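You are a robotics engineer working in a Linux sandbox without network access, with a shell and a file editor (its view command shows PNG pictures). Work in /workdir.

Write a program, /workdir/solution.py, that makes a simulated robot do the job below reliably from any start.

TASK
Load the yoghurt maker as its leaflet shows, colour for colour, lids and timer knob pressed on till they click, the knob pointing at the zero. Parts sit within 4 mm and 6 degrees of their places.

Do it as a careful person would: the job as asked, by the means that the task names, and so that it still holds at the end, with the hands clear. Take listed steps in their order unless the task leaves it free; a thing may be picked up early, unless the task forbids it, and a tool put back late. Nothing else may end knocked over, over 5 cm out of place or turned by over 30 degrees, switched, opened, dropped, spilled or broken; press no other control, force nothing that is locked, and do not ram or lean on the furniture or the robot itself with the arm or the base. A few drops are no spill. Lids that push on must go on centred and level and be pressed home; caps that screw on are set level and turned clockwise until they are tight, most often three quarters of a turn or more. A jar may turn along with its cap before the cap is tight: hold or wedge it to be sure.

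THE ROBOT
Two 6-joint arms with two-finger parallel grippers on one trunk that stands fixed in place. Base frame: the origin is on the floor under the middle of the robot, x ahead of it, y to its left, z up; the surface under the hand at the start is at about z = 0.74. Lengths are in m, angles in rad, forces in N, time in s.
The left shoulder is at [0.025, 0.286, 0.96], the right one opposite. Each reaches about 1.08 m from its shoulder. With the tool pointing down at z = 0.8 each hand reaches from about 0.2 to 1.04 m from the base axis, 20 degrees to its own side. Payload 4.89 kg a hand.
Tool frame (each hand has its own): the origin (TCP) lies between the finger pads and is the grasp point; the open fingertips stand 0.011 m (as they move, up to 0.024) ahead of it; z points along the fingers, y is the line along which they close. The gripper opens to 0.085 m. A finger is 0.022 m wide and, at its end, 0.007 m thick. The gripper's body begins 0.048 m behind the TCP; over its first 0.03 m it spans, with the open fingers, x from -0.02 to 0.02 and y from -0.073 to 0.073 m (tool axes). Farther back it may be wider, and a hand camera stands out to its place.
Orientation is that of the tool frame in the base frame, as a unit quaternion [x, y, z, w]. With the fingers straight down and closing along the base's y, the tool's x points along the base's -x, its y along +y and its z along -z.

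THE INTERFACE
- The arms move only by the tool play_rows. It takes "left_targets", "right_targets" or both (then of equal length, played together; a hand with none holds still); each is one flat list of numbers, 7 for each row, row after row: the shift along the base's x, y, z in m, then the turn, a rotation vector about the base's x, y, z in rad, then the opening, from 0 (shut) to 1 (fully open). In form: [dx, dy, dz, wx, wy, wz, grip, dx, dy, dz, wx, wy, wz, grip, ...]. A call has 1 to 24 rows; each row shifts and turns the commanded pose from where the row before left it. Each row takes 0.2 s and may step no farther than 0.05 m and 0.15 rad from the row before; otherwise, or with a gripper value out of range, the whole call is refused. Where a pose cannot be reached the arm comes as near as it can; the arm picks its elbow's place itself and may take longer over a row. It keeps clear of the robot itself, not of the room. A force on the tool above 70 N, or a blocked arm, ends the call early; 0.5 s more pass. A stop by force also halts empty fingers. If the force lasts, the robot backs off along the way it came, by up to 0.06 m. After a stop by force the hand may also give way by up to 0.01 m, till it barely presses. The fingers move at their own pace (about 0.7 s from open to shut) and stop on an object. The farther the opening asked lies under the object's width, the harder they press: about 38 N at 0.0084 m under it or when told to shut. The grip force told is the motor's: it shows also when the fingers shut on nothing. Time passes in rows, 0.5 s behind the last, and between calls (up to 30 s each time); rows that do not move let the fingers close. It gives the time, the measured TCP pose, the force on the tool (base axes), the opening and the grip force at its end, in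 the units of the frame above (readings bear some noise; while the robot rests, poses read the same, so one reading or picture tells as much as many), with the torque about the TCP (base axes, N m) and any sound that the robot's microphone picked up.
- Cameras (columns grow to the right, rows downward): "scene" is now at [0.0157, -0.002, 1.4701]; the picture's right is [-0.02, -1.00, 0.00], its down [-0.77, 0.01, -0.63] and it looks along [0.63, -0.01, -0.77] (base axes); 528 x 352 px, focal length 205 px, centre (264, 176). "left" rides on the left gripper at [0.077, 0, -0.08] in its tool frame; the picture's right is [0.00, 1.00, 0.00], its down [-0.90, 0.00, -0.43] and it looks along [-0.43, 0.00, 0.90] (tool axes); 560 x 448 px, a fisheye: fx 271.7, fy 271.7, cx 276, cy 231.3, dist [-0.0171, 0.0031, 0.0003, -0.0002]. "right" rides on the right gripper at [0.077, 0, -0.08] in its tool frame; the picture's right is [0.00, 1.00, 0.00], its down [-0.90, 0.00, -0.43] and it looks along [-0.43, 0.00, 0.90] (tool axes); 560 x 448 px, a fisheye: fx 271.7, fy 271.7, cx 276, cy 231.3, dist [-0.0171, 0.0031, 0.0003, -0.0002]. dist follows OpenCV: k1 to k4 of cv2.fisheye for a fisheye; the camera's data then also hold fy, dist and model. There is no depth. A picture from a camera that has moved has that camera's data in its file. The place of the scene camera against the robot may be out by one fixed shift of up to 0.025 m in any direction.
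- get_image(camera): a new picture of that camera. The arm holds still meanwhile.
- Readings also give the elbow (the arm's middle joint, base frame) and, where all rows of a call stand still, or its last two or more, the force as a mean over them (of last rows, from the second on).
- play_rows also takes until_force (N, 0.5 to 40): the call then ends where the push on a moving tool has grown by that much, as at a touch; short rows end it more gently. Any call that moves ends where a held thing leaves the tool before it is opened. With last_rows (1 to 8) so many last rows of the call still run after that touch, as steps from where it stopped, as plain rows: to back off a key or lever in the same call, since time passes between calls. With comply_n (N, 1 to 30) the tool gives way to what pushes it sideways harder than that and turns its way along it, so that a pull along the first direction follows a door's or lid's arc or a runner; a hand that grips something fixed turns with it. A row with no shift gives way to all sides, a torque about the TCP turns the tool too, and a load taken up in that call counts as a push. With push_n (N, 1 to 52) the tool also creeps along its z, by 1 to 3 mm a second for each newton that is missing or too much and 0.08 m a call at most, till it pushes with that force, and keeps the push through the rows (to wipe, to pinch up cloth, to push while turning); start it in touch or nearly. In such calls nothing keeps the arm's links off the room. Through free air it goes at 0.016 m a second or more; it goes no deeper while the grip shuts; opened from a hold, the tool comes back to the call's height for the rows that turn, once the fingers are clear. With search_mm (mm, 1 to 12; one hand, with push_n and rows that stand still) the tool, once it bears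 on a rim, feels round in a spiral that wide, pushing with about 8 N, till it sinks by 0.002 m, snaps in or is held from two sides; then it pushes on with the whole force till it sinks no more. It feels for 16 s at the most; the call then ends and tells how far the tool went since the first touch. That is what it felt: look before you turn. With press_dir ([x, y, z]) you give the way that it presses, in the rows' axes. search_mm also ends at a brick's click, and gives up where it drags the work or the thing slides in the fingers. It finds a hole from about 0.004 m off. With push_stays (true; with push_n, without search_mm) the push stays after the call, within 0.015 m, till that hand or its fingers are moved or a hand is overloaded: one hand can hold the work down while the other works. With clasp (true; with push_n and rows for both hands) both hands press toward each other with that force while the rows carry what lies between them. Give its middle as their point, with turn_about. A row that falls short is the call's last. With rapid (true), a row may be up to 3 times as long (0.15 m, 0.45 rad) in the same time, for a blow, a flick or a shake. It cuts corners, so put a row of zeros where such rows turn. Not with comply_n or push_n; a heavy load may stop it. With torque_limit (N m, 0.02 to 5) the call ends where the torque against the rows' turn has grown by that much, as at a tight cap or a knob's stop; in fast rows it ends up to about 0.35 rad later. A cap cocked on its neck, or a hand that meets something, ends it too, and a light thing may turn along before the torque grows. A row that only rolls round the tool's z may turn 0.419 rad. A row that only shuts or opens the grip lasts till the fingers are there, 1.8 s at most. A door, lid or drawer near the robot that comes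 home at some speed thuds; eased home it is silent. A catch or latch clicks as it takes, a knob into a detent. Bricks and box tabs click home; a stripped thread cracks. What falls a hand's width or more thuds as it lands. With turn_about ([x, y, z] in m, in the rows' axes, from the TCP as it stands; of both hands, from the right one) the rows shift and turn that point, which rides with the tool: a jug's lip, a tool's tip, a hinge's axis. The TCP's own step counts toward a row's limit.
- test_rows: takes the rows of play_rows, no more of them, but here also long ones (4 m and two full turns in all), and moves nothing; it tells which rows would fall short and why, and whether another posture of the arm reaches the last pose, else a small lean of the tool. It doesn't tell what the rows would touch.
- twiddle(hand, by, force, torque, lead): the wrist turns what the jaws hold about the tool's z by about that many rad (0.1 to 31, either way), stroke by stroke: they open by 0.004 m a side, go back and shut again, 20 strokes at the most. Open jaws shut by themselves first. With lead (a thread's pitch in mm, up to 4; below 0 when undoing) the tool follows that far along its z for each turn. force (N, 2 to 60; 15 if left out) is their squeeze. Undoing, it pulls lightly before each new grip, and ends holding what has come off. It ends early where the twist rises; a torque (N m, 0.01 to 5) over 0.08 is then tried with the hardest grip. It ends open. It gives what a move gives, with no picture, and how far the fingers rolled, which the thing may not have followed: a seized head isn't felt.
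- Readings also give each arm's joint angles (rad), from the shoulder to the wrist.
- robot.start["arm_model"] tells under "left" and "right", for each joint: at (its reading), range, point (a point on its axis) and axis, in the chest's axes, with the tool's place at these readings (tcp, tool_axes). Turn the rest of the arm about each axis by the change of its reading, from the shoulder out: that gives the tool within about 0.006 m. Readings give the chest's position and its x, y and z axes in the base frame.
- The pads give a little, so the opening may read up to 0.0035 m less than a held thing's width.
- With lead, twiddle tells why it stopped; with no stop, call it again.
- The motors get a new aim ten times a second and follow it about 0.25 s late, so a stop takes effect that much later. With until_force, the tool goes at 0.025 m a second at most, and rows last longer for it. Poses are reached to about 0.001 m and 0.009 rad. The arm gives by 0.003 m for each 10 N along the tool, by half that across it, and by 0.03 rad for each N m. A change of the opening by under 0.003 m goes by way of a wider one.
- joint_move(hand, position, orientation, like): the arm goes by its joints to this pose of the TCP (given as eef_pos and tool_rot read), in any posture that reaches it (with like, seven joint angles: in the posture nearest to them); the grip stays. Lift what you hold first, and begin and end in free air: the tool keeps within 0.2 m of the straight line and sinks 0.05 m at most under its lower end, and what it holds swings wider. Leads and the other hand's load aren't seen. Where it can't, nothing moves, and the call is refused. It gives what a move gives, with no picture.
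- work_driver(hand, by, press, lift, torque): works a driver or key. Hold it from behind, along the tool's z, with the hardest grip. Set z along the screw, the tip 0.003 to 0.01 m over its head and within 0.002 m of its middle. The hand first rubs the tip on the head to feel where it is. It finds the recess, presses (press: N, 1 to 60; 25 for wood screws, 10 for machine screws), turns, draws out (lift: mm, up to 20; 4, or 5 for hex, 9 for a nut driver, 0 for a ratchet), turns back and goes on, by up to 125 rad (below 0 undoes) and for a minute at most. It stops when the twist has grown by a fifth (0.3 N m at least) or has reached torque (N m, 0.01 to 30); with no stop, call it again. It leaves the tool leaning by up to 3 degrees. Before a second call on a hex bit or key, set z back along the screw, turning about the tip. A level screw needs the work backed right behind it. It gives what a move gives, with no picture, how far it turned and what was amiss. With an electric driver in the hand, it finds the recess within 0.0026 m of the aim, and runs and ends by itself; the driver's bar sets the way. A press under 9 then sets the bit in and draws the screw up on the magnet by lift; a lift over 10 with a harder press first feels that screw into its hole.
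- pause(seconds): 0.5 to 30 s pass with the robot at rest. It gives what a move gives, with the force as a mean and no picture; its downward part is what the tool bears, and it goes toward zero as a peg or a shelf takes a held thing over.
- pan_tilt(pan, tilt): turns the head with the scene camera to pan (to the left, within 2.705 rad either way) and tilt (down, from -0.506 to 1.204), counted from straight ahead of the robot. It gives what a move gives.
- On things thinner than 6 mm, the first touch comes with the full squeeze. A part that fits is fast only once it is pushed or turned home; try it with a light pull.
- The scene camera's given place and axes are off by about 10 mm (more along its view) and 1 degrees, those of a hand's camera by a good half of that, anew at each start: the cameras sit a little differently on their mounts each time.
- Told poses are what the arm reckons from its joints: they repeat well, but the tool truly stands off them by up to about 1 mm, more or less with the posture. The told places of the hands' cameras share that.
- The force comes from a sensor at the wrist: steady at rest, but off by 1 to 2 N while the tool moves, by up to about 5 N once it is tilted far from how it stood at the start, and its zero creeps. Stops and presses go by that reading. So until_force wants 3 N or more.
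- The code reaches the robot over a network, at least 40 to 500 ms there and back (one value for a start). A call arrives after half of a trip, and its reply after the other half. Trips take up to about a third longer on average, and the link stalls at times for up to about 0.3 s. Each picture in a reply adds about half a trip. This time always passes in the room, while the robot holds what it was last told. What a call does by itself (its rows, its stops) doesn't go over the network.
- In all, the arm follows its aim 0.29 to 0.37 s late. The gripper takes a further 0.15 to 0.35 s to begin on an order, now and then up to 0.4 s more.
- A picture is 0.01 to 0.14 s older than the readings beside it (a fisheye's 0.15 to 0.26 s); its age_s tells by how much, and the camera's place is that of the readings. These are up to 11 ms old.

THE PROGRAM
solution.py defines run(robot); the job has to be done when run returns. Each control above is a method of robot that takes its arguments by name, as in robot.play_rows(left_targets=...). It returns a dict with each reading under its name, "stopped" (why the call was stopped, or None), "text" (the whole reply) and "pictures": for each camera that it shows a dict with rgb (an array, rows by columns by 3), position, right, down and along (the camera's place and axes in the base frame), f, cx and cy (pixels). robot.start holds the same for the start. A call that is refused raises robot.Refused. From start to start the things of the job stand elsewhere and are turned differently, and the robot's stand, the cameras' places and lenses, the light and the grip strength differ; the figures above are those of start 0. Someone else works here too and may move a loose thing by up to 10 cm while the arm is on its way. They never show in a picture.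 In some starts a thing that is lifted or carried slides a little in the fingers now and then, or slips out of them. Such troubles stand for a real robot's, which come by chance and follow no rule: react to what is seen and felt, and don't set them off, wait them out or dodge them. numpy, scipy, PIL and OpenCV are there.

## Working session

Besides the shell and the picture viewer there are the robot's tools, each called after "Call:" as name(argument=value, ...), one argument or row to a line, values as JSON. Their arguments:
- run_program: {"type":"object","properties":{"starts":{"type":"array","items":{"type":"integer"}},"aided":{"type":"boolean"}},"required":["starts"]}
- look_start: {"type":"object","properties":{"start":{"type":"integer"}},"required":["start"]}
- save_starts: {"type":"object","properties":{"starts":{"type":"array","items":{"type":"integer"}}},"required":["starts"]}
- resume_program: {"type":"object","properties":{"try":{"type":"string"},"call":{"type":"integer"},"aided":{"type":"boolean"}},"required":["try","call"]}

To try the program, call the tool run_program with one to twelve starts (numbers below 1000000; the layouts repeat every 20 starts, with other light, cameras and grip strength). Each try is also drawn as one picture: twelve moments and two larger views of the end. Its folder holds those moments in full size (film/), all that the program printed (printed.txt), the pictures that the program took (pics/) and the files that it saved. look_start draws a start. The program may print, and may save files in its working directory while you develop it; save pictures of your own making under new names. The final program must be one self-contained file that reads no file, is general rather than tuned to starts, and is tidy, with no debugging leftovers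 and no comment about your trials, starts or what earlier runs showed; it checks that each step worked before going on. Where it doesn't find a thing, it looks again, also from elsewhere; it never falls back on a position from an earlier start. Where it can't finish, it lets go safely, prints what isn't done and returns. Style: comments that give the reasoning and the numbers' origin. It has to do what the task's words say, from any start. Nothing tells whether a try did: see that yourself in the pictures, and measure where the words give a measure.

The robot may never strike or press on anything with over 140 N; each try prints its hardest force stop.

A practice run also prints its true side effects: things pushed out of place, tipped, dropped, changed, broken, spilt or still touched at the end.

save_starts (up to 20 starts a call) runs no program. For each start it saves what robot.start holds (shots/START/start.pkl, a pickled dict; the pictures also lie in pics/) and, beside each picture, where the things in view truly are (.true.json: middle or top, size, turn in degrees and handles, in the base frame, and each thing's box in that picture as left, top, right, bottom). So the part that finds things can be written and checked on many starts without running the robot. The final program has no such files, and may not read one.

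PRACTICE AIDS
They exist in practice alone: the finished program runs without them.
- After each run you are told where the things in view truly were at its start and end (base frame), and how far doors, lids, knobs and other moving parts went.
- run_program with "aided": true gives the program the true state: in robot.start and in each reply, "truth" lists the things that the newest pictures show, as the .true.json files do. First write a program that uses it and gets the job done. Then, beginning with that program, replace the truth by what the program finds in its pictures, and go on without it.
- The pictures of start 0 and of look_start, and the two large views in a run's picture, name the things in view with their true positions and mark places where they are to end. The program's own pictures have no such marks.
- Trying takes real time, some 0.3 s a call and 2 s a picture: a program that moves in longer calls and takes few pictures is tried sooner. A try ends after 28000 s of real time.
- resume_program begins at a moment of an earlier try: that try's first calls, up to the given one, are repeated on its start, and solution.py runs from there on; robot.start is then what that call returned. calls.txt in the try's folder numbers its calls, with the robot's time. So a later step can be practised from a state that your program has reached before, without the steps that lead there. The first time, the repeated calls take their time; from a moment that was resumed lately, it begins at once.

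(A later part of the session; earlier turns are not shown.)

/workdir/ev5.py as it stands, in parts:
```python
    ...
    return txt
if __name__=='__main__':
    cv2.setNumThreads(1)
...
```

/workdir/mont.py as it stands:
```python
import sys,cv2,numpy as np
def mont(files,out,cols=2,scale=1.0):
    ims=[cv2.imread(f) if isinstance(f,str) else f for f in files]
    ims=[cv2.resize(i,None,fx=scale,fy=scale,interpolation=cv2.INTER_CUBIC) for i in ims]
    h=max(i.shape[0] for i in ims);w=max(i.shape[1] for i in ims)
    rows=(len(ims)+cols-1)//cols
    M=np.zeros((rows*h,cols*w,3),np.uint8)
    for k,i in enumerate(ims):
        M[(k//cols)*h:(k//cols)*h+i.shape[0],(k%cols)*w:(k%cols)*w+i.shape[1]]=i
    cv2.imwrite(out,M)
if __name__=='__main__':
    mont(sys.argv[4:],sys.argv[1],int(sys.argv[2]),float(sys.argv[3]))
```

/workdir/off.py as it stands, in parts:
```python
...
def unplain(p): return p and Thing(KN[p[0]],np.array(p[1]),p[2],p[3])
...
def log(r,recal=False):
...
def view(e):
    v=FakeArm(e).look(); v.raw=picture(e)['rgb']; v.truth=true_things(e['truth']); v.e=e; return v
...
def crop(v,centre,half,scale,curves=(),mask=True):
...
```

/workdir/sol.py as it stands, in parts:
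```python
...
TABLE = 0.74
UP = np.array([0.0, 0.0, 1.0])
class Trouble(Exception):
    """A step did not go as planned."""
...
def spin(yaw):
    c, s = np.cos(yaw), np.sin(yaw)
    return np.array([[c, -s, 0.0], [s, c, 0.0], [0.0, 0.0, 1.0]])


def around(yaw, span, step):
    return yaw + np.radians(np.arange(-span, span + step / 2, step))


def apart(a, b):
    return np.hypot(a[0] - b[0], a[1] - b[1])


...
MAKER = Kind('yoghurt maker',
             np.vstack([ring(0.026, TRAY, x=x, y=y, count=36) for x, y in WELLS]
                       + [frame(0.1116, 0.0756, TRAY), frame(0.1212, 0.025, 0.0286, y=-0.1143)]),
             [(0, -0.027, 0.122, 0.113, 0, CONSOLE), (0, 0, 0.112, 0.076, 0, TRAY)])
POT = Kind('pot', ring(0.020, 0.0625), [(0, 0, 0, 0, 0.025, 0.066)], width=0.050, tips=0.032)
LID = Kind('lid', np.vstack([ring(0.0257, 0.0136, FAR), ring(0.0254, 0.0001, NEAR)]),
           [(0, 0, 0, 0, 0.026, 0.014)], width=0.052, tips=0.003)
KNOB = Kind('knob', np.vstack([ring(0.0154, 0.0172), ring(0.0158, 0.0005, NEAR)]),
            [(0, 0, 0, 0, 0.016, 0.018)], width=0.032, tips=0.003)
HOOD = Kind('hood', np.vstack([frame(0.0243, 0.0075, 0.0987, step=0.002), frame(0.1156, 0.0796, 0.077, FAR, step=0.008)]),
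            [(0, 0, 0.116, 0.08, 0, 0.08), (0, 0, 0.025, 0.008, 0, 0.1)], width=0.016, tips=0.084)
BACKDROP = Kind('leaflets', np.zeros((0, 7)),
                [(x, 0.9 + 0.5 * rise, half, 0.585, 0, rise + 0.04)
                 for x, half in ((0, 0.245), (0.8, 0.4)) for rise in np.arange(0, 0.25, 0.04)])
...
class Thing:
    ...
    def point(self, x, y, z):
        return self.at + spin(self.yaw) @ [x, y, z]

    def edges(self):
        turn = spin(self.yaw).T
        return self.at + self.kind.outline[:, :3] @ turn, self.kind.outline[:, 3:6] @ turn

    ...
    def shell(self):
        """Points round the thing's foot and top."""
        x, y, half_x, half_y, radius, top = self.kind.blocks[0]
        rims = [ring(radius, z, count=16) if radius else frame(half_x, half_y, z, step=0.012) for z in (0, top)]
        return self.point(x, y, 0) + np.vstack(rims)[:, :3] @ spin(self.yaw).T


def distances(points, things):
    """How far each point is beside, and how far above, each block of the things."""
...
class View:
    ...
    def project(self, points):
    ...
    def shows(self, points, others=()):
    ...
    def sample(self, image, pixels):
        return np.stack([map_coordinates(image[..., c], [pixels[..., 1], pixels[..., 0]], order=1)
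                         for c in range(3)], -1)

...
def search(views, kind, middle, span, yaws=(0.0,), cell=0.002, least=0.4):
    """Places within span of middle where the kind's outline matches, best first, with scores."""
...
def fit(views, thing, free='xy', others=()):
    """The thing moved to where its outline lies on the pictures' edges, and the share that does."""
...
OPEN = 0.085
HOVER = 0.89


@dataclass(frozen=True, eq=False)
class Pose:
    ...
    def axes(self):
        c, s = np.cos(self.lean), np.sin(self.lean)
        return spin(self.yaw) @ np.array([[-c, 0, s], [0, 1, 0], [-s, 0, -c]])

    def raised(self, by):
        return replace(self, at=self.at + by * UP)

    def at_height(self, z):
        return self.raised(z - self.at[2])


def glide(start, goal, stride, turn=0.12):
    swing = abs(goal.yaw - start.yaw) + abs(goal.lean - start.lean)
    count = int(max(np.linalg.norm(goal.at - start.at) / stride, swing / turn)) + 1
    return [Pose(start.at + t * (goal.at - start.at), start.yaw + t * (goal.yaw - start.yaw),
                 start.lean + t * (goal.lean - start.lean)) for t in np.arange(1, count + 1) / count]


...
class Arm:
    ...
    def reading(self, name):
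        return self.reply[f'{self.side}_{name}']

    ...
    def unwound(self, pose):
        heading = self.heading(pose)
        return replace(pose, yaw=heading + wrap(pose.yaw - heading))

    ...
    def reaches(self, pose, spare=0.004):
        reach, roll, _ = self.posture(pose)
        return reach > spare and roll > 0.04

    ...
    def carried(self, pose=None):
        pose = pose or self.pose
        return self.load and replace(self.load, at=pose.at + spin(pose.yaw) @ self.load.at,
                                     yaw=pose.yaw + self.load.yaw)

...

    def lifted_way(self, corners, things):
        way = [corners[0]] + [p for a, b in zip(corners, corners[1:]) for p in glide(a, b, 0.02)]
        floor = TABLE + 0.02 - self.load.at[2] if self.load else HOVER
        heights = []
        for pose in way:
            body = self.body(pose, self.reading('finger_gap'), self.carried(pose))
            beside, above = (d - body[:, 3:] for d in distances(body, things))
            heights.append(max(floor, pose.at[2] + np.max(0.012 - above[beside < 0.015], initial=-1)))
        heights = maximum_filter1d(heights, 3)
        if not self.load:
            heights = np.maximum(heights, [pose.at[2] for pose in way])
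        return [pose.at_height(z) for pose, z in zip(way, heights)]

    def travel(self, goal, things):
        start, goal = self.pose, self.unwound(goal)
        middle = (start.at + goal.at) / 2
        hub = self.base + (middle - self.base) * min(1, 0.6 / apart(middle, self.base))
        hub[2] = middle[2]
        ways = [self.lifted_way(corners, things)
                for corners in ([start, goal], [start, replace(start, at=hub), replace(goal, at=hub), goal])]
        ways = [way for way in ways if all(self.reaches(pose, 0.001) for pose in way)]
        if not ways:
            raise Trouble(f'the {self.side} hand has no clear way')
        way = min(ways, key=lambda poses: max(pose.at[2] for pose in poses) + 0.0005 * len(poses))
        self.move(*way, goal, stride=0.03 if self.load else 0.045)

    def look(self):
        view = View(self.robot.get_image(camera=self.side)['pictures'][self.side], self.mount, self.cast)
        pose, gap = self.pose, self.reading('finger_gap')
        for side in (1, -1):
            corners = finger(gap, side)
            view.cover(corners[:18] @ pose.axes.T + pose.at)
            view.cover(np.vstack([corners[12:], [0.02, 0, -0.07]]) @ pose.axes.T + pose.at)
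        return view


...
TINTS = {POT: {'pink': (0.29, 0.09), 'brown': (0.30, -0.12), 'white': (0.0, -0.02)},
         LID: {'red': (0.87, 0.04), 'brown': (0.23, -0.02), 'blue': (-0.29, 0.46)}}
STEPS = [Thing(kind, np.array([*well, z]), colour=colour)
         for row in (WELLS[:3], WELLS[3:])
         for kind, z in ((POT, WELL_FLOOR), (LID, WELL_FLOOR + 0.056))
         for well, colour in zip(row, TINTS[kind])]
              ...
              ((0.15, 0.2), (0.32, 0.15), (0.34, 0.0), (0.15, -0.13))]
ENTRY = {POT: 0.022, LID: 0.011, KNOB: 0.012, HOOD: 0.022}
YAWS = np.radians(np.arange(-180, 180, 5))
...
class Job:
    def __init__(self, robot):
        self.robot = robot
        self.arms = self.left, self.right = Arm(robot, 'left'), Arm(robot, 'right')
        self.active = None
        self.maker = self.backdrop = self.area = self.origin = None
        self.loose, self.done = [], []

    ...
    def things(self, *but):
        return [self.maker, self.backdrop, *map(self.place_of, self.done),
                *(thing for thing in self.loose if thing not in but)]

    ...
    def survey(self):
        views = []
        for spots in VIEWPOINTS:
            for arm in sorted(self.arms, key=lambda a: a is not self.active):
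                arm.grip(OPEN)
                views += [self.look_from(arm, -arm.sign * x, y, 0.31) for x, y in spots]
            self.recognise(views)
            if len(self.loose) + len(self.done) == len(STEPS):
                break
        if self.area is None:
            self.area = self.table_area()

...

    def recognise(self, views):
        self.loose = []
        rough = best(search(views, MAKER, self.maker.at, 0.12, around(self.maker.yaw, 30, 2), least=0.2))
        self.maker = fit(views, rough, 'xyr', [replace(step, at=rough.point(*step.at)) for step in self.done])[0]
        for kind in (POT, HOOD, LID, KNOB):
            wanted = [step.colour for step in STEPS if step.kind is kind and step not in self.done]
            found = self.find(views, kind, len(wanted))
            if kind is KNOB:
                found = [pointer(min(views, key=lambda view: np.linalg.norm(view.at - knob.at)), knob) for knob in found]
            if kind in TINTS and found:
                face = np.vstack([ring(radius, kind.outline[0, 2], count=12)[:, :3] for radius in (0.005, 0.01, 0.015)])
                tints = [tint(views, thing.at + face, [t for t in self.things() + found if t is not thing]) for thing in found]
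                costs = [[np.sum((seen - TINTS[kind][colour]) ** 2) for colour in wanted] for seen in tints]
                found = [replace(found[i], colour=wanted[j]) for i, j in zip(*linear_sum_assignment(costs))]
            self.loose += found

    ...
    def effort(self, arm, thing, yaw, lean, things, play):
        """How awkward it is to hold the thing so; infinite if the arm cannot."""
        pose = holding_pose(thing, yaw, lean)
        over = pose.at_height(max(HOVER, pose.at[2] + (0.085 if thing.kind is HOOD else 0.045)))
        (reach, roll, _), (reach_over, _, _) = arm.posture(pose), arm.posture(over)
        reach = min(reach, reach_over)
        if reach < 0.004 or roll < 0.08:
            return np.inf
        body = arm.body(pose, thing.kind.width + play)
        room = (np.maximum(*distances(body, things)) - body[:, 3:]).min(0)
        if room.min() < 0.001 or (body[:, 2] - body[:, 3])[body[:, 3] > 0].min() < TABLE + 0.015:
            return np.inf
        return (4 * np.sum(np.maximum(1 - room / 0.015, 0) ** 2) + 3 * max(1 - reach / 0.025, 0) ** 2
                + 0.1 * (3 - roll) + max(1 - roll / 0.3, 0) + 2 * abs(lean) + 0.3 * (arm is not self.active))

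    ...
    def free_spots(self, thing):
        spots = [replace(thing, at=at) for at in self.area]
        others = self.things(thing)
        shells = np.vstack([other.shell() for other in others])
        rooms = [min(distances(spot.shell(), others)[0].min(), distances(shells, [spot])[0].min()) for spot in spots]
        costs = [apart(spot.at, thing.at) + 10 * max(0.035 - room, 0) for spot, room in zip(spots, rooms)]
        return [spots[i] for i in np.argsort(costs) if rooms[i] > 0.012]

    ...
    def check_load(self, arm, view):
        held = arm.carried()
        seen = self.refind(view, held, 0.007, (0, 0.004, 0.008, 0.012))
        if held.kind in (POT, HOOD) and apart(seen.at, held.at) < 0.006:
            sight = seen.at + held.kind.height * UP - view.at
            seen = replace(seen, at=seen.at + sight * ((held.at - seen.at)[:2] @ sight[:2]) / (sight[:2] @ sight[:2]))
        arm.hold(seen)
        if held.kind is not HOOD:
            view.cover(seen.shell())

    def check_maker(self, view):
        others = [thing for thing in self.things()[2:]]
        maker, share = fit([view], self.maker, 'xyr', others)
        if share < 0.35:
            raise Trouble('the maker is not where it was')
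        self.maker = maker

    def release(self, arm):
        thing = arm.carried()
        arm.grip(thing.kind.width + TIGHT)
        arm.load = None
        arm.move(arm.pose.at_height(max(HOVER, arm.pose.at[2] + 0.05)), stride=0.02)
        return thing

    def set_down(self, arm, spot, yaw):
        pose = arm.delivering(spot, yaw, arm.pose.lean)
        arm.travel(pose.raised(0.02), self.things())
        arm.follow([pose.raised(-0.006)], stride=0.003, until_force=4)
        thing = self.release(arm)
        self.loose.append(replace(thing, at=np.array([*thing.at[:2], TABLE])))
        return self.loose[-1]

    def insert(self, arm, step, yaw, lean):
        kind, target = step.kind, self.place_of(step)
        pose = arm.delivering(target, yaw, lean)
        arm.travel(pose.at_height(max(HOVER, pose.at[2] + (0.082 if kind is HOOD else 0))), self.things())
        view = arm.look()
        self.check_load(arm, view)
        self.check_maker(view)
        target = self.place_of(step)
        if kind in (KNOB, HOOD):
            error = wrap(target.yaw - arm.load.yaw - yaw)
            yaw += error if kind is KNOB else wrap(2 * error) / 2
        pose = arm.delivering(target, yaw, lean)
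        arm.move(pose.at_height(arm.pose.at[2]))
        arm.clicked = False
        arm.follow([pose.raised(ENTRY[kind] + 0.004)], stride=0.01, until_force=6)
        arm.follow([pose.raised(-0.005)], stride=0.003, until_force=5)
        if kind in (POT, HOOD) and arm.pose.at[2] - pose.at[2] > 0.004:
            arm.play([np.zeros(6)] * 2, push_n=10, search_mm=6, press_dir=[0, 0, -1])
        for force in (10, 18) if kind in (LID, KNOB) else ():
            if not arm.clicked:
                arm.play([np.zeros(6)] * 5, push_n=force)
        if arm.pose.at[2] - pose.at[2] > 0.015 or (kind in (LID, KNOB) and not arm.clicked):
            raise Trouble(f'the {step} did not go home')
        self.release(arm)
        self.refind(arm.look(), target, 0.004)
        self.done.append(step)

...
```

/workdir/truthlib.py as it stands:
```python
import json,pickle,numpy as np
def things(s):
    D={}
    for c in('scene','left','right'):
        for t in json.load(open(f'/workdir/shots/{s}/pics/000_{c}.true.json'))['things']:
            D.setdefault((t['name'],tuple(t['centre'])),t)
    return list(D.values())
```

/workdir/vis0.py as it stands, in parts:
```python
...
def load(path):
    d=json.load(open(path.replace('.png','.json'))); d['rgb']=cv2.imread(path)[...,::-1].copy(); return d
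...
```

```bash
cd /workdir && f(){ grep -v 'look_from\|survey' runs/$1/trace.txt | sed 's/stopped in row/STOP/; s/the commanded pose.*//; s/the force on the tool changed by as much as was asked/force/; s/\/do\/do//' | cut -c1-190; }; f 014_start8 | sed -n '11,54p'; echo; f 014_start10 | grep -B6 -A1 RECOVER; echo;  f 014_start13 | grep -B4 -A1 RECOVER;  f 014_start13 | grep -A19 '===== 11' | tail -11; grep -B2 -A5 FAIL runs/014_start14/trace.txt | cut -c1-200
```

```text
   # refind pink pot prior-true [-0.1 -0.8  0. ] est-true [-0.4 -0.4  0. ] tilt 0 share 0.93
68 t=170 l grip/pick/do rows=1 [] pos=[0.5188, 0.2219, 0.7932] F=[-0.4, 0.6, 0.9] gap=0.0496 35.6  
69 t=171 l pick rows=3 [] pos=[0.5183, 0.2217, 0.8079] F=[-0.4, -0.4, 0.1] gap=0.0488 36.1  
70 t=176 l travel/insert/do rows=23 [] pos=[0.5937, 0.0308, 0.8898] F=[-0.4, 0.1, -2.0] gap=0.0488 35.5  
   # refind pink pot prior-true [-0.2 -0.5 14.6] est-true [-0.9 -0.7 -0.1] tilt 0 share 0.65
   # maker change [ 1.1 -1.5  0. ] -0.5deg est-true [ 0.1 -1.1  0. ] -0.5deg
72 t=178 l insert rows=2 [] pos=[0.5959, 0.0294, 0.8896] F=[-0.4, 0.3, -1.4] gap=0.0488 36.4  
73 t=181 l insert rows=5 [('until_force', 6)] pos=[0.596, 0.0296, 0.8534] F=[-0.2, 0.3, -1.1] gap=0.0488 35.3  
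74 t=184 l insert rows=12 [('until_force', 5)] pos=[0.5962, 0.0296, 0.828] F=[-0.4, 0.0, 0.9] gap=0.0488 36.0 STOP 12 (left hand): force; 
75 t=185 l grip/release/insert rows=1 [] pos=[0.5962, 0.0296, 0.828] F=[-0.4, 0.0, 0.3] gap=0.0584 0.1  
76 t=187 l release/insert/do rows=5 [] pos=[0.5963, 0.0294, 0.89] F=[-0.4, -0.1, -0.2] gap=0.0584 0.0  
   # refind pink pot prior-true [-0.5 -0.4  0. ] est-true [-0.5 -0.1  0. ] tilt 0 share 0.55
   # ===== 1 brown pot
78 t=190 l grip/pick/do rows=1 [] pos=[0.5964, 0.0294, 0.89] F=[-0.3, 0.0, 0.1] gap=0.0643 0.2  
79 t=195 l travel/pick/do rows=23 [] pos=[0.4583, 0.0656, 0.8897] F=[0.1, 0.0, -0.2] gap=0.0643 0.0  
   # refind brown pot prior-true [ 3.2 -2.1  0. ] est-true [-0.7 -0.3  0. ] tilt 0 share 0.63
81 t=197 l pick rows=2 [] pos=[0.4546, 0.0672, 0.8899] F=[0.2, 0.0, 0.0] gap=0.0643 0.0  
82 t=202 l pick rows=11 [('until_force', 6)] pos=[0.4548, 0.0667, 0.7935] F=[-0.3, 0.4, 0.0] gap=0.0643 0.1  
   # refind brown pot prior-true [-0.7 -0.3  0. ] est-true [-0.4 -0.4  0. ] tilt 0 share 0.76
84 t=203 l grip/pick/do rows=1 [] pos=[0.4548, 0.0666, 0.7938] F=[0.3, -0.4, 0.6] gap=0.0499 36.4  
85 t=205 l pick rows=3 [] pos=[0.4548, 0.0663, 0.8083] F=[-0.3, 0.3, -1.7] gap=0.0499 35.7  
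86 t=209 l travel/insert/do rows=17 [] pos=[0.6457, -0.022, 0.8899] F=[-0.5, 0.0, -1.4] gap=0.0496 36.5  
   # refind brown pot prior-true [ 1.  -0.   0.1] est-true [-1.8  0.8  1.1] tilt 9 share 0.64
   # maker change [ 3.2 -1.6  0. ] -0.6deg est-true [-3.   2.7  0. ] -0.2deg
88 t=211 l insert rows=2 [] pos=[0.6486, -0.024, 0.8894] F=[0.1, 0.7, -1.6] gap=0.0496 35.5  
89 t=214 l insert rows=6 [('until_force', 6)] pos=[0.6487, -0.024, 0.8416] F=[-0.3, -0.1, -0.8] gap=0.0496 35.6  
90 t=216 l insert rows=12 [('until_force', 5)] pos=[0.6497, -0.0243, 0.8346] F=[0.3, -0.6, 1.1] gap=0.0496 35.9 STOP 5 (left hand): force; 
91 t=230 l insert rows=2 [('push_n', 10), ('search_mm', 6), ('press_dir', [0, 0, -1])] pos=[0.6549, -0.0259, 0.8173] F=[-0.9, -0.1, 0.8] gap=0.0496 35.7 STOP 2 (left hand): it sank and bears
92 t=232 l grip/release/insert rows=1 [] pos=[0.6549, -0.0259, 0.8173] F=[-0.5, 0.1, 0.5] gap=0.0579 0.0  
93 t=234 l release/insert/do rows=5 [] pos=[0.6546, -0.0258, 0.89] F=[-0.3, 0.3, -0.2] gap=0.0579 0.0  
   # refind brown pot prior-true [-1.6  2.4  0. ] est-true [-0.7 -0.3  0. ] tilt 0 share 0.69
   # ===== 2 white pot
95 t=236 l grip/pick/do rows=1 [] pos=[0.6546, -0.0259, 0.8898] F=[-0.1, 0.1, -0.1] gap=0.064 0.0  
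96 t=241 l travel/pick/do rows=21 [] pos=[0.5772, 0.3125, 0.8896] F=[-0.3, -0.6, 0.2] gap=0.064 0.1  
   # refind white pot prior-true [ 0.2 -0.8  0. ] est-true [-0.1  0.   0. ] tilt 0 share 0.95
98 t=243 l pick rows=2 [] pos=[0.5773, 0.3133, 0.8896] F=[-0.6, -0.3, 0.0] gap=0.064 0.1  
99 t=248 l pick rows=11 [('until_force', 6)] pos=[0.5772, 0.3133, 0.7932] F=[-0.5, -0.1, 0.0] gap=0.064 0.0  
   # refind white pot prior-true [-0.1  0.   0. ] est-true [-0.4 -0.   0. ] tilt 0 share 0.85
101 t=250 l grip/pick/do rows=1 [] pos=[0.5771, 0.3132, 0.7933] F=[-0.8, -0.6, 0.4] gap=0.0499 35.5  
102 t=251 l pick rows=3 [] pos=[0.5772, 0.3132, 0.8086] F=[-0.2, -0.1, -1.8] gap=0.0499 35.8  
103 t=257 l travel/insert/do rows=24 [] pos=[0.6987, -0.075, 0.8912] F=[-1.0, 0.6, -1.4] gap=0.0499 35.7  
104 t=258 l travel/insert/do rows=2 [] pos=[0.6988, -0.0749, 0.89] F=[-0.6, 0.7, -1.3] gap=0.0499 35.4  
   # refind white pot prior-true [-0.7  0.3  0.7] est-true [-0.   0.1 -0.3] tilt 0 share 0.73
   # maker change [ 2.2 -2.4  0. ] 0.1deg est-true [0.2 0.3 0. ] -0.1deg

298 t=687 l pick rows=8 [('until_force', 6)] pos=[0.7577, 0.2363, 0.8485] F=[0.4, 0.5, 0.7] gap=0.0304 0.1  
   # refind hood prior-true [-1.4  0.1  0. ] -0.1deg est-true [-0.4  0.5  0. ] 0.1deg tilt 0 share 0.63
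300 t=689 l pick rows=2 [] pos=[0.7586, 0.2377, 0.8485] F=[0.0, 0.0, -0.5] gap=0.0304 0.1  
301 t=691 l grip/pick/do rows=1 [] pos=[0.7585, 0.2376, 0.8485] F=[-0.7, -0.9, 0.0] gap=0.016 31.4  
302 t=692 l pick rows=3 [] pos=[0.7582, 0.2375, 0.8638] F=[-0.4, -0.4, -3.2] gap=0.016 31.7  
303 t=694 l travel/insert/do rows=15 [] pos=[0.7104, 0.1896, 0.9511] F=[-1.3, -0.2, 0.3] gap=0.0032 0.1 STOP 8 (left hand): the held thing left the tool; 
   # RECOVER
304 t=696 l grip/recover/recover rows=1 [] pos=[0.7109, 0.1901, 0.951] F=[-0.9, 0.4, -0.2] gap=0.0154 0.1  

   # refind brown pot prior-true [-0.9  0.3  0. ] est-true [-0.1  0.4  0. ] tilt 0 share 0.68
188 t=426 r grip/pick/do rows=1 [] pos=[0.6527, 0.2445, 0.7927] F=[0.1, -0.3, -0.3] gap=0.05 25.6  
189 t=428 r pick rows=3 [] pos=[0.6524, 0.2443, 0.8076] F=[0.0, -0.2, -1.9] gap=0.05 25.8  
190 t=430 r travel/insert/do rows=22 [] pos=[0.641, 0.1808, 0.8848] F=[0.0, -0.4, -0.2] gap=0.038 0.1 STOP 8 (right hand): the held thing left the tool; 
   # RECOVER
191 t=432 r grip/recover/recover rows=1 [] pos=[0.6409, 0.1818, 0.8845] F=[-0.3, -0.3, -0.7] gap=0.05 0.1  
292 t=659 r travel/set_down/shift rows=7 [] pos=[0.8717, -0.1478, 0.7858] F=[0.2, 1.1, -0.9] gap=0.0517 25.8  
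293 t=661 r set_down/shift/bring_near rows=10 [('until_force', 4)] pos=[0.8718, -0.1479, 0.7659] F=[-0.4, 1.6, 0.5] gap=0.0517 26.0 STOP 10 (right hand): force; 
294 t=663 r grip/release/set_down rows=1 [] pos=[0.8718, -0.1479, 0.7659] F=[-0.5, 1.3, -0.5] gap=0.0604 0.0  
295 t=666 r release/set_down/shift rows=8 [] pos=[0.8717, -0.1478, 0.889] F=[-0.2, 1.5, -0.9] gap=0.0604 0.0  
296 t=667 r grip/pick/do rows=1 [] pos=[0.8717, -0.1477, 0.8892] F=[0.1, 1.4, -0.9] gap=0.0663 0.1  
297 t=669 r travel/pick/do rows=5 [] pos=[0.8747, -0.147, 0.8893] F=[0.0, 0.1, -0.5] gap=0.0663 0.0  
   # refind blue lid prior-true [-0.3  0.6  0. ] est-true [-0.2  0.6  0. ] tilt 0 share 0.98
299 t=671 r pick rows=2 [] pos=[0.8748, -0.147, 0.8888] F=[-0.3, 0.5, -0.9] gap=0.0663 0.0  
300 t=677 r pick rows=14 [('until_force', 6)] pos=[0.8746, -0.1471, 0.7637] F=[-0.3, 0.1, -0.6] gap=0.0663 0.2  
   # refind blue lid prior-true [-0.2  0.6  0. ] est-true [-0.3  1.1  0. ] tilt 0 share 0.94
302 t=679 r grip/pick/do rows=1 [] pos=[0.8744, -0.1471, 0.7641] F=[-0.2, 0.3, 0.0] gap=0.0517 25.9  
190 t=450 r travel/insert/do rows=24 [] pos=[0.5896, 0.0015, 0.8895] F=[0.3, -0.5, -1.7] gap=0.0499 27.1  
   # refind brown pot prior-true [-0.4 -0.8  0.3] est-true [-0.  -5.1 -2.8] tilt 0 share 0.78
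   # VISION FAIL
   # maker change [0.  1.2 0. ] 0.6deg est-true [-0.2  0.9  0. ] 0.6deg
192 t=451 r insert/do/do rows=2 [] pos=[0.5897, 0.0026, 0.889] F=[0.7, -0.7, -1.4] gap=0.0499 26.8  
193 t=454 r insert/do/do rows=7 [('until_force', 6)] pos=[0.5891, 0.0028, 0.839] F=[0.3, -0.1, -1.2] gap=0.0499 26.7  
194 t=458 r insert/do/do rows=12 [('until_force', 5)] pos=[0.5898, 0.0038, 0.8132] F=[1.6, -0.6, 0.5] gap=0.0499 26.6 stopped in row 12 (right hand): the force on the tool changed by as much as was as
195 t=459 r grip/release/insert rows=1 [] pos=[0.5898, 0.0038, 0.8131] F=[0.5, -0.1, -0.1] gap=0.0579 0.1  
```

```bash
cd /workdir && python3 -c "
from off import *
ims=[]
for r in ['13.7','14.8']:
    L=log(r)
    S=[e for e in L if 'survey' in e['stack']]
    e=S[-1]
    k=0
    for e in S[-16:]:
        T=e['truth']; T=T['things'] if isinstance(T,dict) else T
        t=[t for t in T if t.get('tilt',0)>45 and 'pot' in t['name']]
        if not t: continue
        v=view(e)
        if apart(v.at,t[0]['centre'])>0.2: continue
        if k==0: print(t)
        k+=1
        if k<=5: ims.append(crop(v,t[0]['centre'],60,2.5,mask=False))
mont(ims,'v/l.png',5)
"; cat runs/014_start8/pics/*.true.json 2>/dev/null | head -3
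```

```text
[{'name': 'white yoghurt pot', 'centre': [0.647, 0.175, 0.765], 'size': [0.05, 0.05, 0.066], 'yaw': -148.0, 'tilt': 90, 'foot_top_z': [0.733, 0.797]}]
[{'name': 'white yoghurt pot', 'centre': [0.504, 0.071, 0.765], 'size': [0.05, 0.05, 0.066], 'yaw': 147.0, 'tilt': 90, 'foot_top_z': [0.737, 0.793]}]
```

View /workdir/v/l.png

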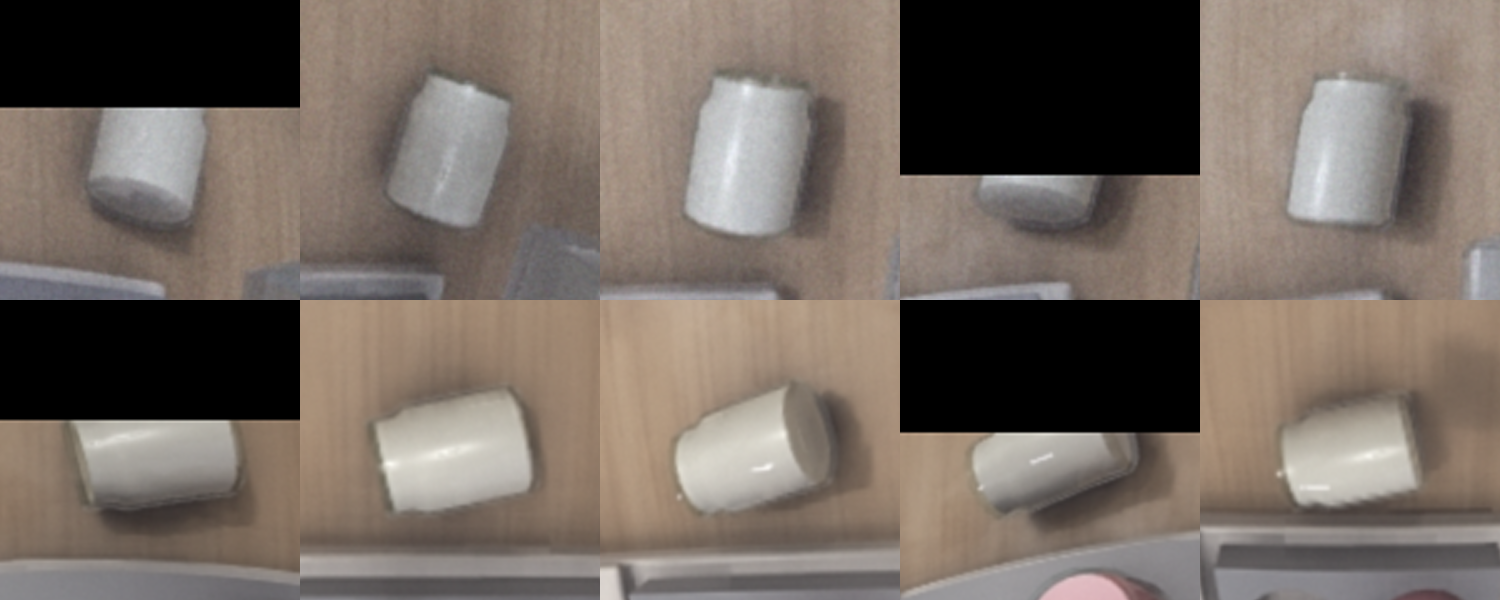

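```bash
cd /workdir && python3 - <<'EOF'
s=open('sol.py').read()
def rep(a,b,n=1):
    global s
    assert s.count(a)==n,(a,s.count(a)); s=s.replace(a,b)
def between(a,b,new):
    global s
    i=s.index(a); j=s.index(b,i); s=s[:i]+new+s[j:]
rep("HOVER = 0.89\n","HOVER = 0.89\nCLEAR = 0.022\n")
between("    def lifted_way(self","    def look(self)",'''    def lifted_way(self, corners, things):
        way = [corners[0]] + [p for a, b in zip(corners, corners[1:]) for p in glide(a, b, 0.02)]
        floor = TABLE + CLEAR - self.load.at[2] if self.load else HOVER
        heights = []
        for pose in way:
            body = self.body(pose, self.reading('finger_gap'), self.carried(pose))
            beside, above = (d - body[:, 3:] for d in distances(body, things))
            heights.append(max(floor, pose.at[2] + np.max(CLEAR - above[beside < 0.013], initial=-1)))
        heights = maximum_filter1d(heights, 3)
        if not self.load:
            heights = np.maximum(heights, [pose.at[2] for pose in way])
        return [pose.at_height(z) for pose, z in zip(way, heights)]

    def travel(self, goal, things, over_table=None):
        start, goal = self.pose, self.unwound(goal)
        middle, line = (start.at + goal.at) / 2, goal.at - start.at
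        hub = self.base + (middle - self.base) * min(1, 0.6 / apart(middle, self.base))
        hub[2] = middle[2]
        vias = [(start.at, goal.at), (hub, hub)]
        if self.load:
            aside = np.cross(line, UP) / (np.hypot(*line[:2]) + 1e-9)
            lanes = [(start.at + a * line + offset * aside, start.at + b * line + offset * aside)
                     for offset in (-0.12, -0.08, -0.04, 0.04, 0.08, 0.12) for a, b in ((0, 0.6), (0.2, 0.8), (0.4, 1))]
            vias += [lane for lane in lanes if all(map(over_table, lane))]
        ways = [self.lifted_way([start, replace(start, at=a), replace(goal, at=b), goal], things) for a, b in vias]
        ways = [way for way in ways if all(self.reaches(pose, 0.001) for pose in way)]
        if not ways:
            raise Trouble(f'the {self.side} hand has no clear way')
        lowest = min(pose.at[2] for way in ways for pose in way)
        way = min(ways, key=lambda poses: sum(pose.at[2] - lowest + 0.015 for pose in poses))
        self.move(*way, goal, stride=0.03 if self.load else 0.045)

''')
rep("arm.travel(pose.raised(0.02), self.things())","arm.travel(pose.raised(CLEAR), self.things(), self.over_table)")
rep("arm.travel(pose.at_height(max(HOVER, pose.at[2] + (0.082 if kind is HOOD else 0))), self.things())","arm.travel(pose.at_height(max(0.87, pose.at[2] + ENTRY[kind] + CLEAR)), self.things(), self.over_table)")
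rep("ENTRY = {POT: 0.022, LID: 0.011, KNOB: 0.012, HOOD: 0.022}","ENTRY = {POT: 0.022, LID: 0.011, KNOB: 0.012, HOOD: 0.07}")
rep("(0.085 if thing.kind is HOOD else 0.045)","(0.092 if thing.kind is HOOD else 0.045)")
rep("apart(seen.at, held.at) < 0.006:","apart(seen.at, held.at) < 0.008:")
between("        if self.area is None:","    def recognise(",'''        if self.bounds is None:
            local = [self.backdrop.local(point) for thing in (self.maker, *self.loose) for point in thing.shell()]
            self.bounds = np.min(local, 0)[:2], np.max(local, 0)[:2]

    def over_table(self, point):
        low, high = self.bounds
        return np.all(np.abs(self.backdrop.local(point)[:2] - (low + high) / 2) < (high - low) / 2 - 0.025)

''')
rep("self.backdrop = self.area = self.origin","self.backdrop = self.bounds = self.origin")
rep("        spots = [replace(thing, at=at) for at in self.area]\n","""        (left, front), (right, back) = self.bounds[0] + 0.07, self.bounds[1] - 0.07
        spots = [replace(thing, at=self.backdrop.point(x, y, 0))
                 for x in np.arange(left, right, 0.02) for y in np.arange(front, back, 0.02)]
""")
rep("    def edges(self):\n","    def local(self, point):\n        return (point - self.at) @ spin(self.yaw)\n\n    def edges(self):\n")
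between("    def check_maker(self","    def release(self",'''    def check_maker(self, view):
        roughs = [rough for _, rough in search([view], MAKER, self.maker.at, 0.016, around(self.maker.yaw, 4, 1), least=0.1)]
        maker, share = max((fit([view], rough, 'xyr', self.things()[2:]) for rough in [self.maker, *roughs[:1]]),
                           key=lambda item: item[1])
        if share < 0.35:
            raise Trouble('the maker is not where it was')
        self.maker = maker

''')
open('sol.py','w').write(s)
EOF
cat t2.py; cat > drop.py <<'EOF'

# ---- deliberate drops (practice only) ----
_move=Arm.move; DROP={'rng':None,'want':None}
def move(s,*way,**o):
    if s.load and len(way)>4 and DROP['want'] and DROP['want'](s):
        rng=DROP['rng']; lo=DROP.get('lo',0.1); k=int(len(way)*rng.uniform(lo,1.0)); k=max(1,min(k,len(way)-1))
        here=s.pose; at,axes,rows=s.aim,Rotation.from_quat(s.reading('tool_rot')).as_matrix(),[]
        for i,corner in enumerate(map(s.unwound,way[:k+3])):
            for pose in glide(here,corner,0.03):
                rows.append([*pose.at-at,*Rotation.from_matrix(pose.axes@axes.T).as_rotvec(),(s.gap if i<k-2 else s.load.kind.width+0.012)/OPEN]); at,axes=pose.at,pose.axes
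            here=corner
        while rows:
            n=len(rows)%24 or 24
            s.reply=s.robot.play_rows(**{s.side+'_targets':[float(x) for r in rows[:n] for x in r]}); rows=rows[n:]
        s.gap=s.load.kind.width+0.012; s.aim=s.pose.at
        print('dropped',s.load,'at',s.robot.job.maker.local(s.carried().at).round(3)); s.load=None
        raise Trouble('dropped')
    return _move(s,*way,**o)
Arm.move=move
EOF
```

```text
from solution import *
from truthlib import things
import time
class R: pass
for s in range(20):
    r=R(); r.start=pickle.load(open(f'shots/{s}/start.pkl','rb'))
    T=[]
    for t in true_things(things(s)+things(s+20)+things(s+40)):
        if not any(o.kind is t.kind and apart(o.at,t.at)<0.01 for o in T): T.append(replace(t,at=np.array([*t.at[:2],TABLE])))
    J=Job(r); J.maker=[t for t in T if t.kind is MAKER][0]; J.backdrop=replace(J.maker,kind=BACKDROP); J.loose=[t for t in T if t.kind is not MAKER]
    J.area=J.table_area()
    out=[]
    def pick(arm,thing,yaw,lean):
        J.active=arm; p=holding_pose(thing,yaw,lean); b=arm.body(p,thing.kind.width+ROOMY)
        room=(np.maximum(*distances(b,J.things(thing)))-b[:,3:]).min()
        out.append(f'{arm.side[0]}{thing.kind.name[0].upper()}{np.degrees(lean):.0f}/{room*1000:.0f}/{arm.posture(p)[0]*1000:.0f}' if lean or room<0.008 else arm.side[0]); J.loose.remove(thing)
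    def set_down(arm,spot,end): J.loose.append(spot); out.append(str(np.round((spot.at-J.maker.at)@spin(J.maker.yaw),2)[:2])); return spot
    J.pick=pick; J.set_down=set_down; J.insert=lambda arm,step,end,lean:J.done.append(step)
    t0=time.time()
    try:
        for st in STEPS: J.do(st)
    except Trouble as e: out.append(str(e))
    print(s,len(T),' '.join(out),round(time.time()-t0,1))
```

```bash
cd /workdir && cat > fal.py <<'EOF'
from off import *
import time
def unit(v): return v/(np.linalg.norm(v,axis=-1,keepdims=True)+1e-12)
def contour(*profile):
    rows=[(0,k*r,z,0,0,1) for r,z in profile[1:-1] for k in(-1,1)]
    for (r,z),k in((profile[0],1),(profile[-1],-1)):
        rows+=[(k*r*np.cos(a),r*np.sin(a),z,-k*np.sin(a),np.cos(a),0) for a in np.radians([-60,-30,0,30,60])]
    return np.array(rows)
CONT={POT:contour((0.022,-0.029),(0.0228,-0.022),(0.0228,-0.011),(0.0228,0),(0.0228,0.012),(0.020,0.024),(0.020,0.027),(0.020,0.0295)),
      LID:contour((0.0255,-0.007),(0.0257,0),(0.0257,0.007)),KNOB:contour((0.0158,-0.009),(0.0158,0),(0.0154,0.009))}
TINT2={**TINTS,KNOB:{'':(-0.06,0.1)}}
def silhouette(C,middles,axes,eye):
    sight=eye-middles
    side=unit(np.cross(axes,sight))
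    front=np.cross(side,axes)*np.sign((sight*axes).sum(-1,keepdims=True))
    frames=np.stack([front,side,axes],-2)
    return middles[...,None,:]+C[:,:3]@frames,C[:,3:]@frames
def edge_field(v,blur,soft):
    lab=cv2.GaussianBlur(v.lab,(0,0),blur) if blur else v.lab
    dy,dx=np.gradient(lab,axis=(0,1))
    w=v.clear/((dx*dx+dy*dy).sum(-1)+soft**2)
    return ((dx*dx-dy*dy).sum(-1)+2j*(dx*dy).sum(-1))*w
def score(views,fields,C,M,A):
    tot=np.zeros(len(M)); n=np.zeros(len(M))
    for v,f in zip(views,fields):
        near=v.shows(M)&(np.hypot(*(M-v.at)[:,:2].T)<0.2)
        P,T=silhouette(C,M[near],A[near],v.at)
        p=v.project(P); t=(v.project(P+1e-4*T)-p)@[1,1j]
        u,w=np.clip(np.rint(p).astype(int),0,[559,447]).transpose(2,0,1)
        L=np.abs(t)+1e-9
        tot[near]-=(f[w,u]*np.conj(t)**2/L).real.sum(1)/L.sum(1); n[near]+=1
    return tot/np.maximum(n,3)
def find_fallen(views,kind,colour,middle,span,others,verbose=False):
    rng=np.random.default_rng(0); t0=time.time()
    g=np.arange(-span,span,0.007); r=min(kind.width,kind.height)/2
    M=np.array([*middle[:2],TABLE])+np.stack(np.meshgrid(g,g,np.arange(r,0.13,0.007)),-1).reshape(-1,3)
    M=M[np.maximum(*distances(M,others[1:])).min(1)>r-0.005]
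    M=M[(distances(M,others[:1])[0].min(1)>r-0.005)|(M[:,2]>TABLE+0.025+r-0.005)]
    tot=np.zeros(len(M)); n=np.zeros(len(M))
    for v in views:
        near=np.flatnonzero(np.hypot(*(M-v.at)[:,:2].T)<0.2); near=near[v.shows(M[near])]
        rgb=v.sample(v.rgb,v.project(M[near]))+0.01
        tot[near]+=np.minimum(np.linalg.norm(np.log(rgb[:,::2]/rgb[:,1:2])-v.cast-TINT2[kind][colour],axis=1),0.2); n[near]+=1
    cost=(tot+0.2*np.maximum(3-n,0))/np.maximum(n,3)
    o=np.argsort(cost)[:3000]; 
    if verbose: print(len(M),cost[o[[0,100,1000,-1]]],time.time()-t0); globals()['VOX']=M[o]
    M=np.repeat(M[o],30,0); A=unit(rng.normal(size=M.shape))
    for blur,soft,spread in((2,1.0,0.004),(1.5,1.5,0.0025),(1,2,0.0015),(0,3,0.001),(0,4,0.0005),(0,4,0)):
        F=[edge_field(v,blur,soft) for v in views]
        S=score(views,F,CONT[kind],M,A); o=np.argsort(-S)[:300]
        if verbose: print(S[o[0]].round(2),M[o[0]].round(3),A[o[0]].round(2),round(time.time()-t0,1))
        if not spread: return S[o[0]],M[o[0]],A[o[0]],S,M,A
        M=np.repeat(M[o],30,0); A=np.repeat(A[o],30,0)
        M=M+rng.normal(size=M.shape)*spread; A=unit(A+rng.normal(size=M.shape)*spread/0.025)*rng.choice([-1,1],(len(M),1))
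def job_of(S):
    V=[view(e) for e in S]; j=Job.__new__(Job); j.maker=unplain(S[0]['maker']); j.backdrop=replace(j.maker,kind=BACKDROP); j.done=[STEPS[i] for i in S[0]['done']]
    j.recognise(V); return j,V
if __name__=='__main__':
    ims=[]
    for r in ['13.7','14.8']:
        S=[e for e in log(r) if 'survey' in e['stack']][-16:]
        j,V=job_of(S); th=j.things(); th.pop(1)
        s,m,a,SS,M,A=find_fallen(V,POT,'white',j.maker.point(-0.15,0,0),0.22,th,True)
        print('flip best',SS[A@a<0].max(),'vox near',(np.linalg.norm(VOX-m,axis=1)<0.007).sum(),np.linalg.norm(VOX-m,axis=1).argmin())
        for v in sorted(V,key=lambda v:apart(v.at,m))[:5]: ims.append(crop(v,m,60,2.5,[(silhouette(CONT[POT],m,a,v.at)[0],(0,0,255))],mask=False))
    mont(ims,'v/l.png',5)
EOF
python3 fal.py
```

```text
49288 [0.00930893 0.01542286 0.02563459 0.05173208] 0.13523054122924805
0.59 [0.649 0.169 0.765] [-0.47  0.84 -0.25] 2.3
0.59 [0.645 0.174 0.772] [-0.53  0.84  0.07] 2.8
0.63 [0.645 0.173 0.765] [-0.53  0.84  0.05] 3.4
0.6 [0.646 0.174 0.765] [-0.51  0.86  0.03] 3.9
0.52 [0.646 0.174 0.766] [-0.53  0.85  0.01] 4.3
0.53 [0.646 0.174 0.765] [-0.54  0.84  0.03] 4.8
flip best 0.44472618450658663 vox near 4 122
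49691 [0.00550718 0.0148996  0.02549082 0.04404173] 0.10790610313415527
0.54 [0.503 0.068 0.765] [0.45 0.8  0.39] 2.0
0.58 [0.503 0.072 0.77 ] [-0.56 -0.82  0.06] 2.4
0.59 [0.503 0.071 0.764] [-0.56 -0.83  0.02] 2.9
0.57 [0.504 0.07  0.765] [-0.54 -0.84  0.  ] 3.3
0.51 [0.505 0.071 0.764] [-0.55 -0.83  0.03] 3.8
0.51 [0.505 0.07  0.764] [-0.54 -0.84 -0.02] 4.3
flip best 0.42429136046123217 vox near 3 216
```

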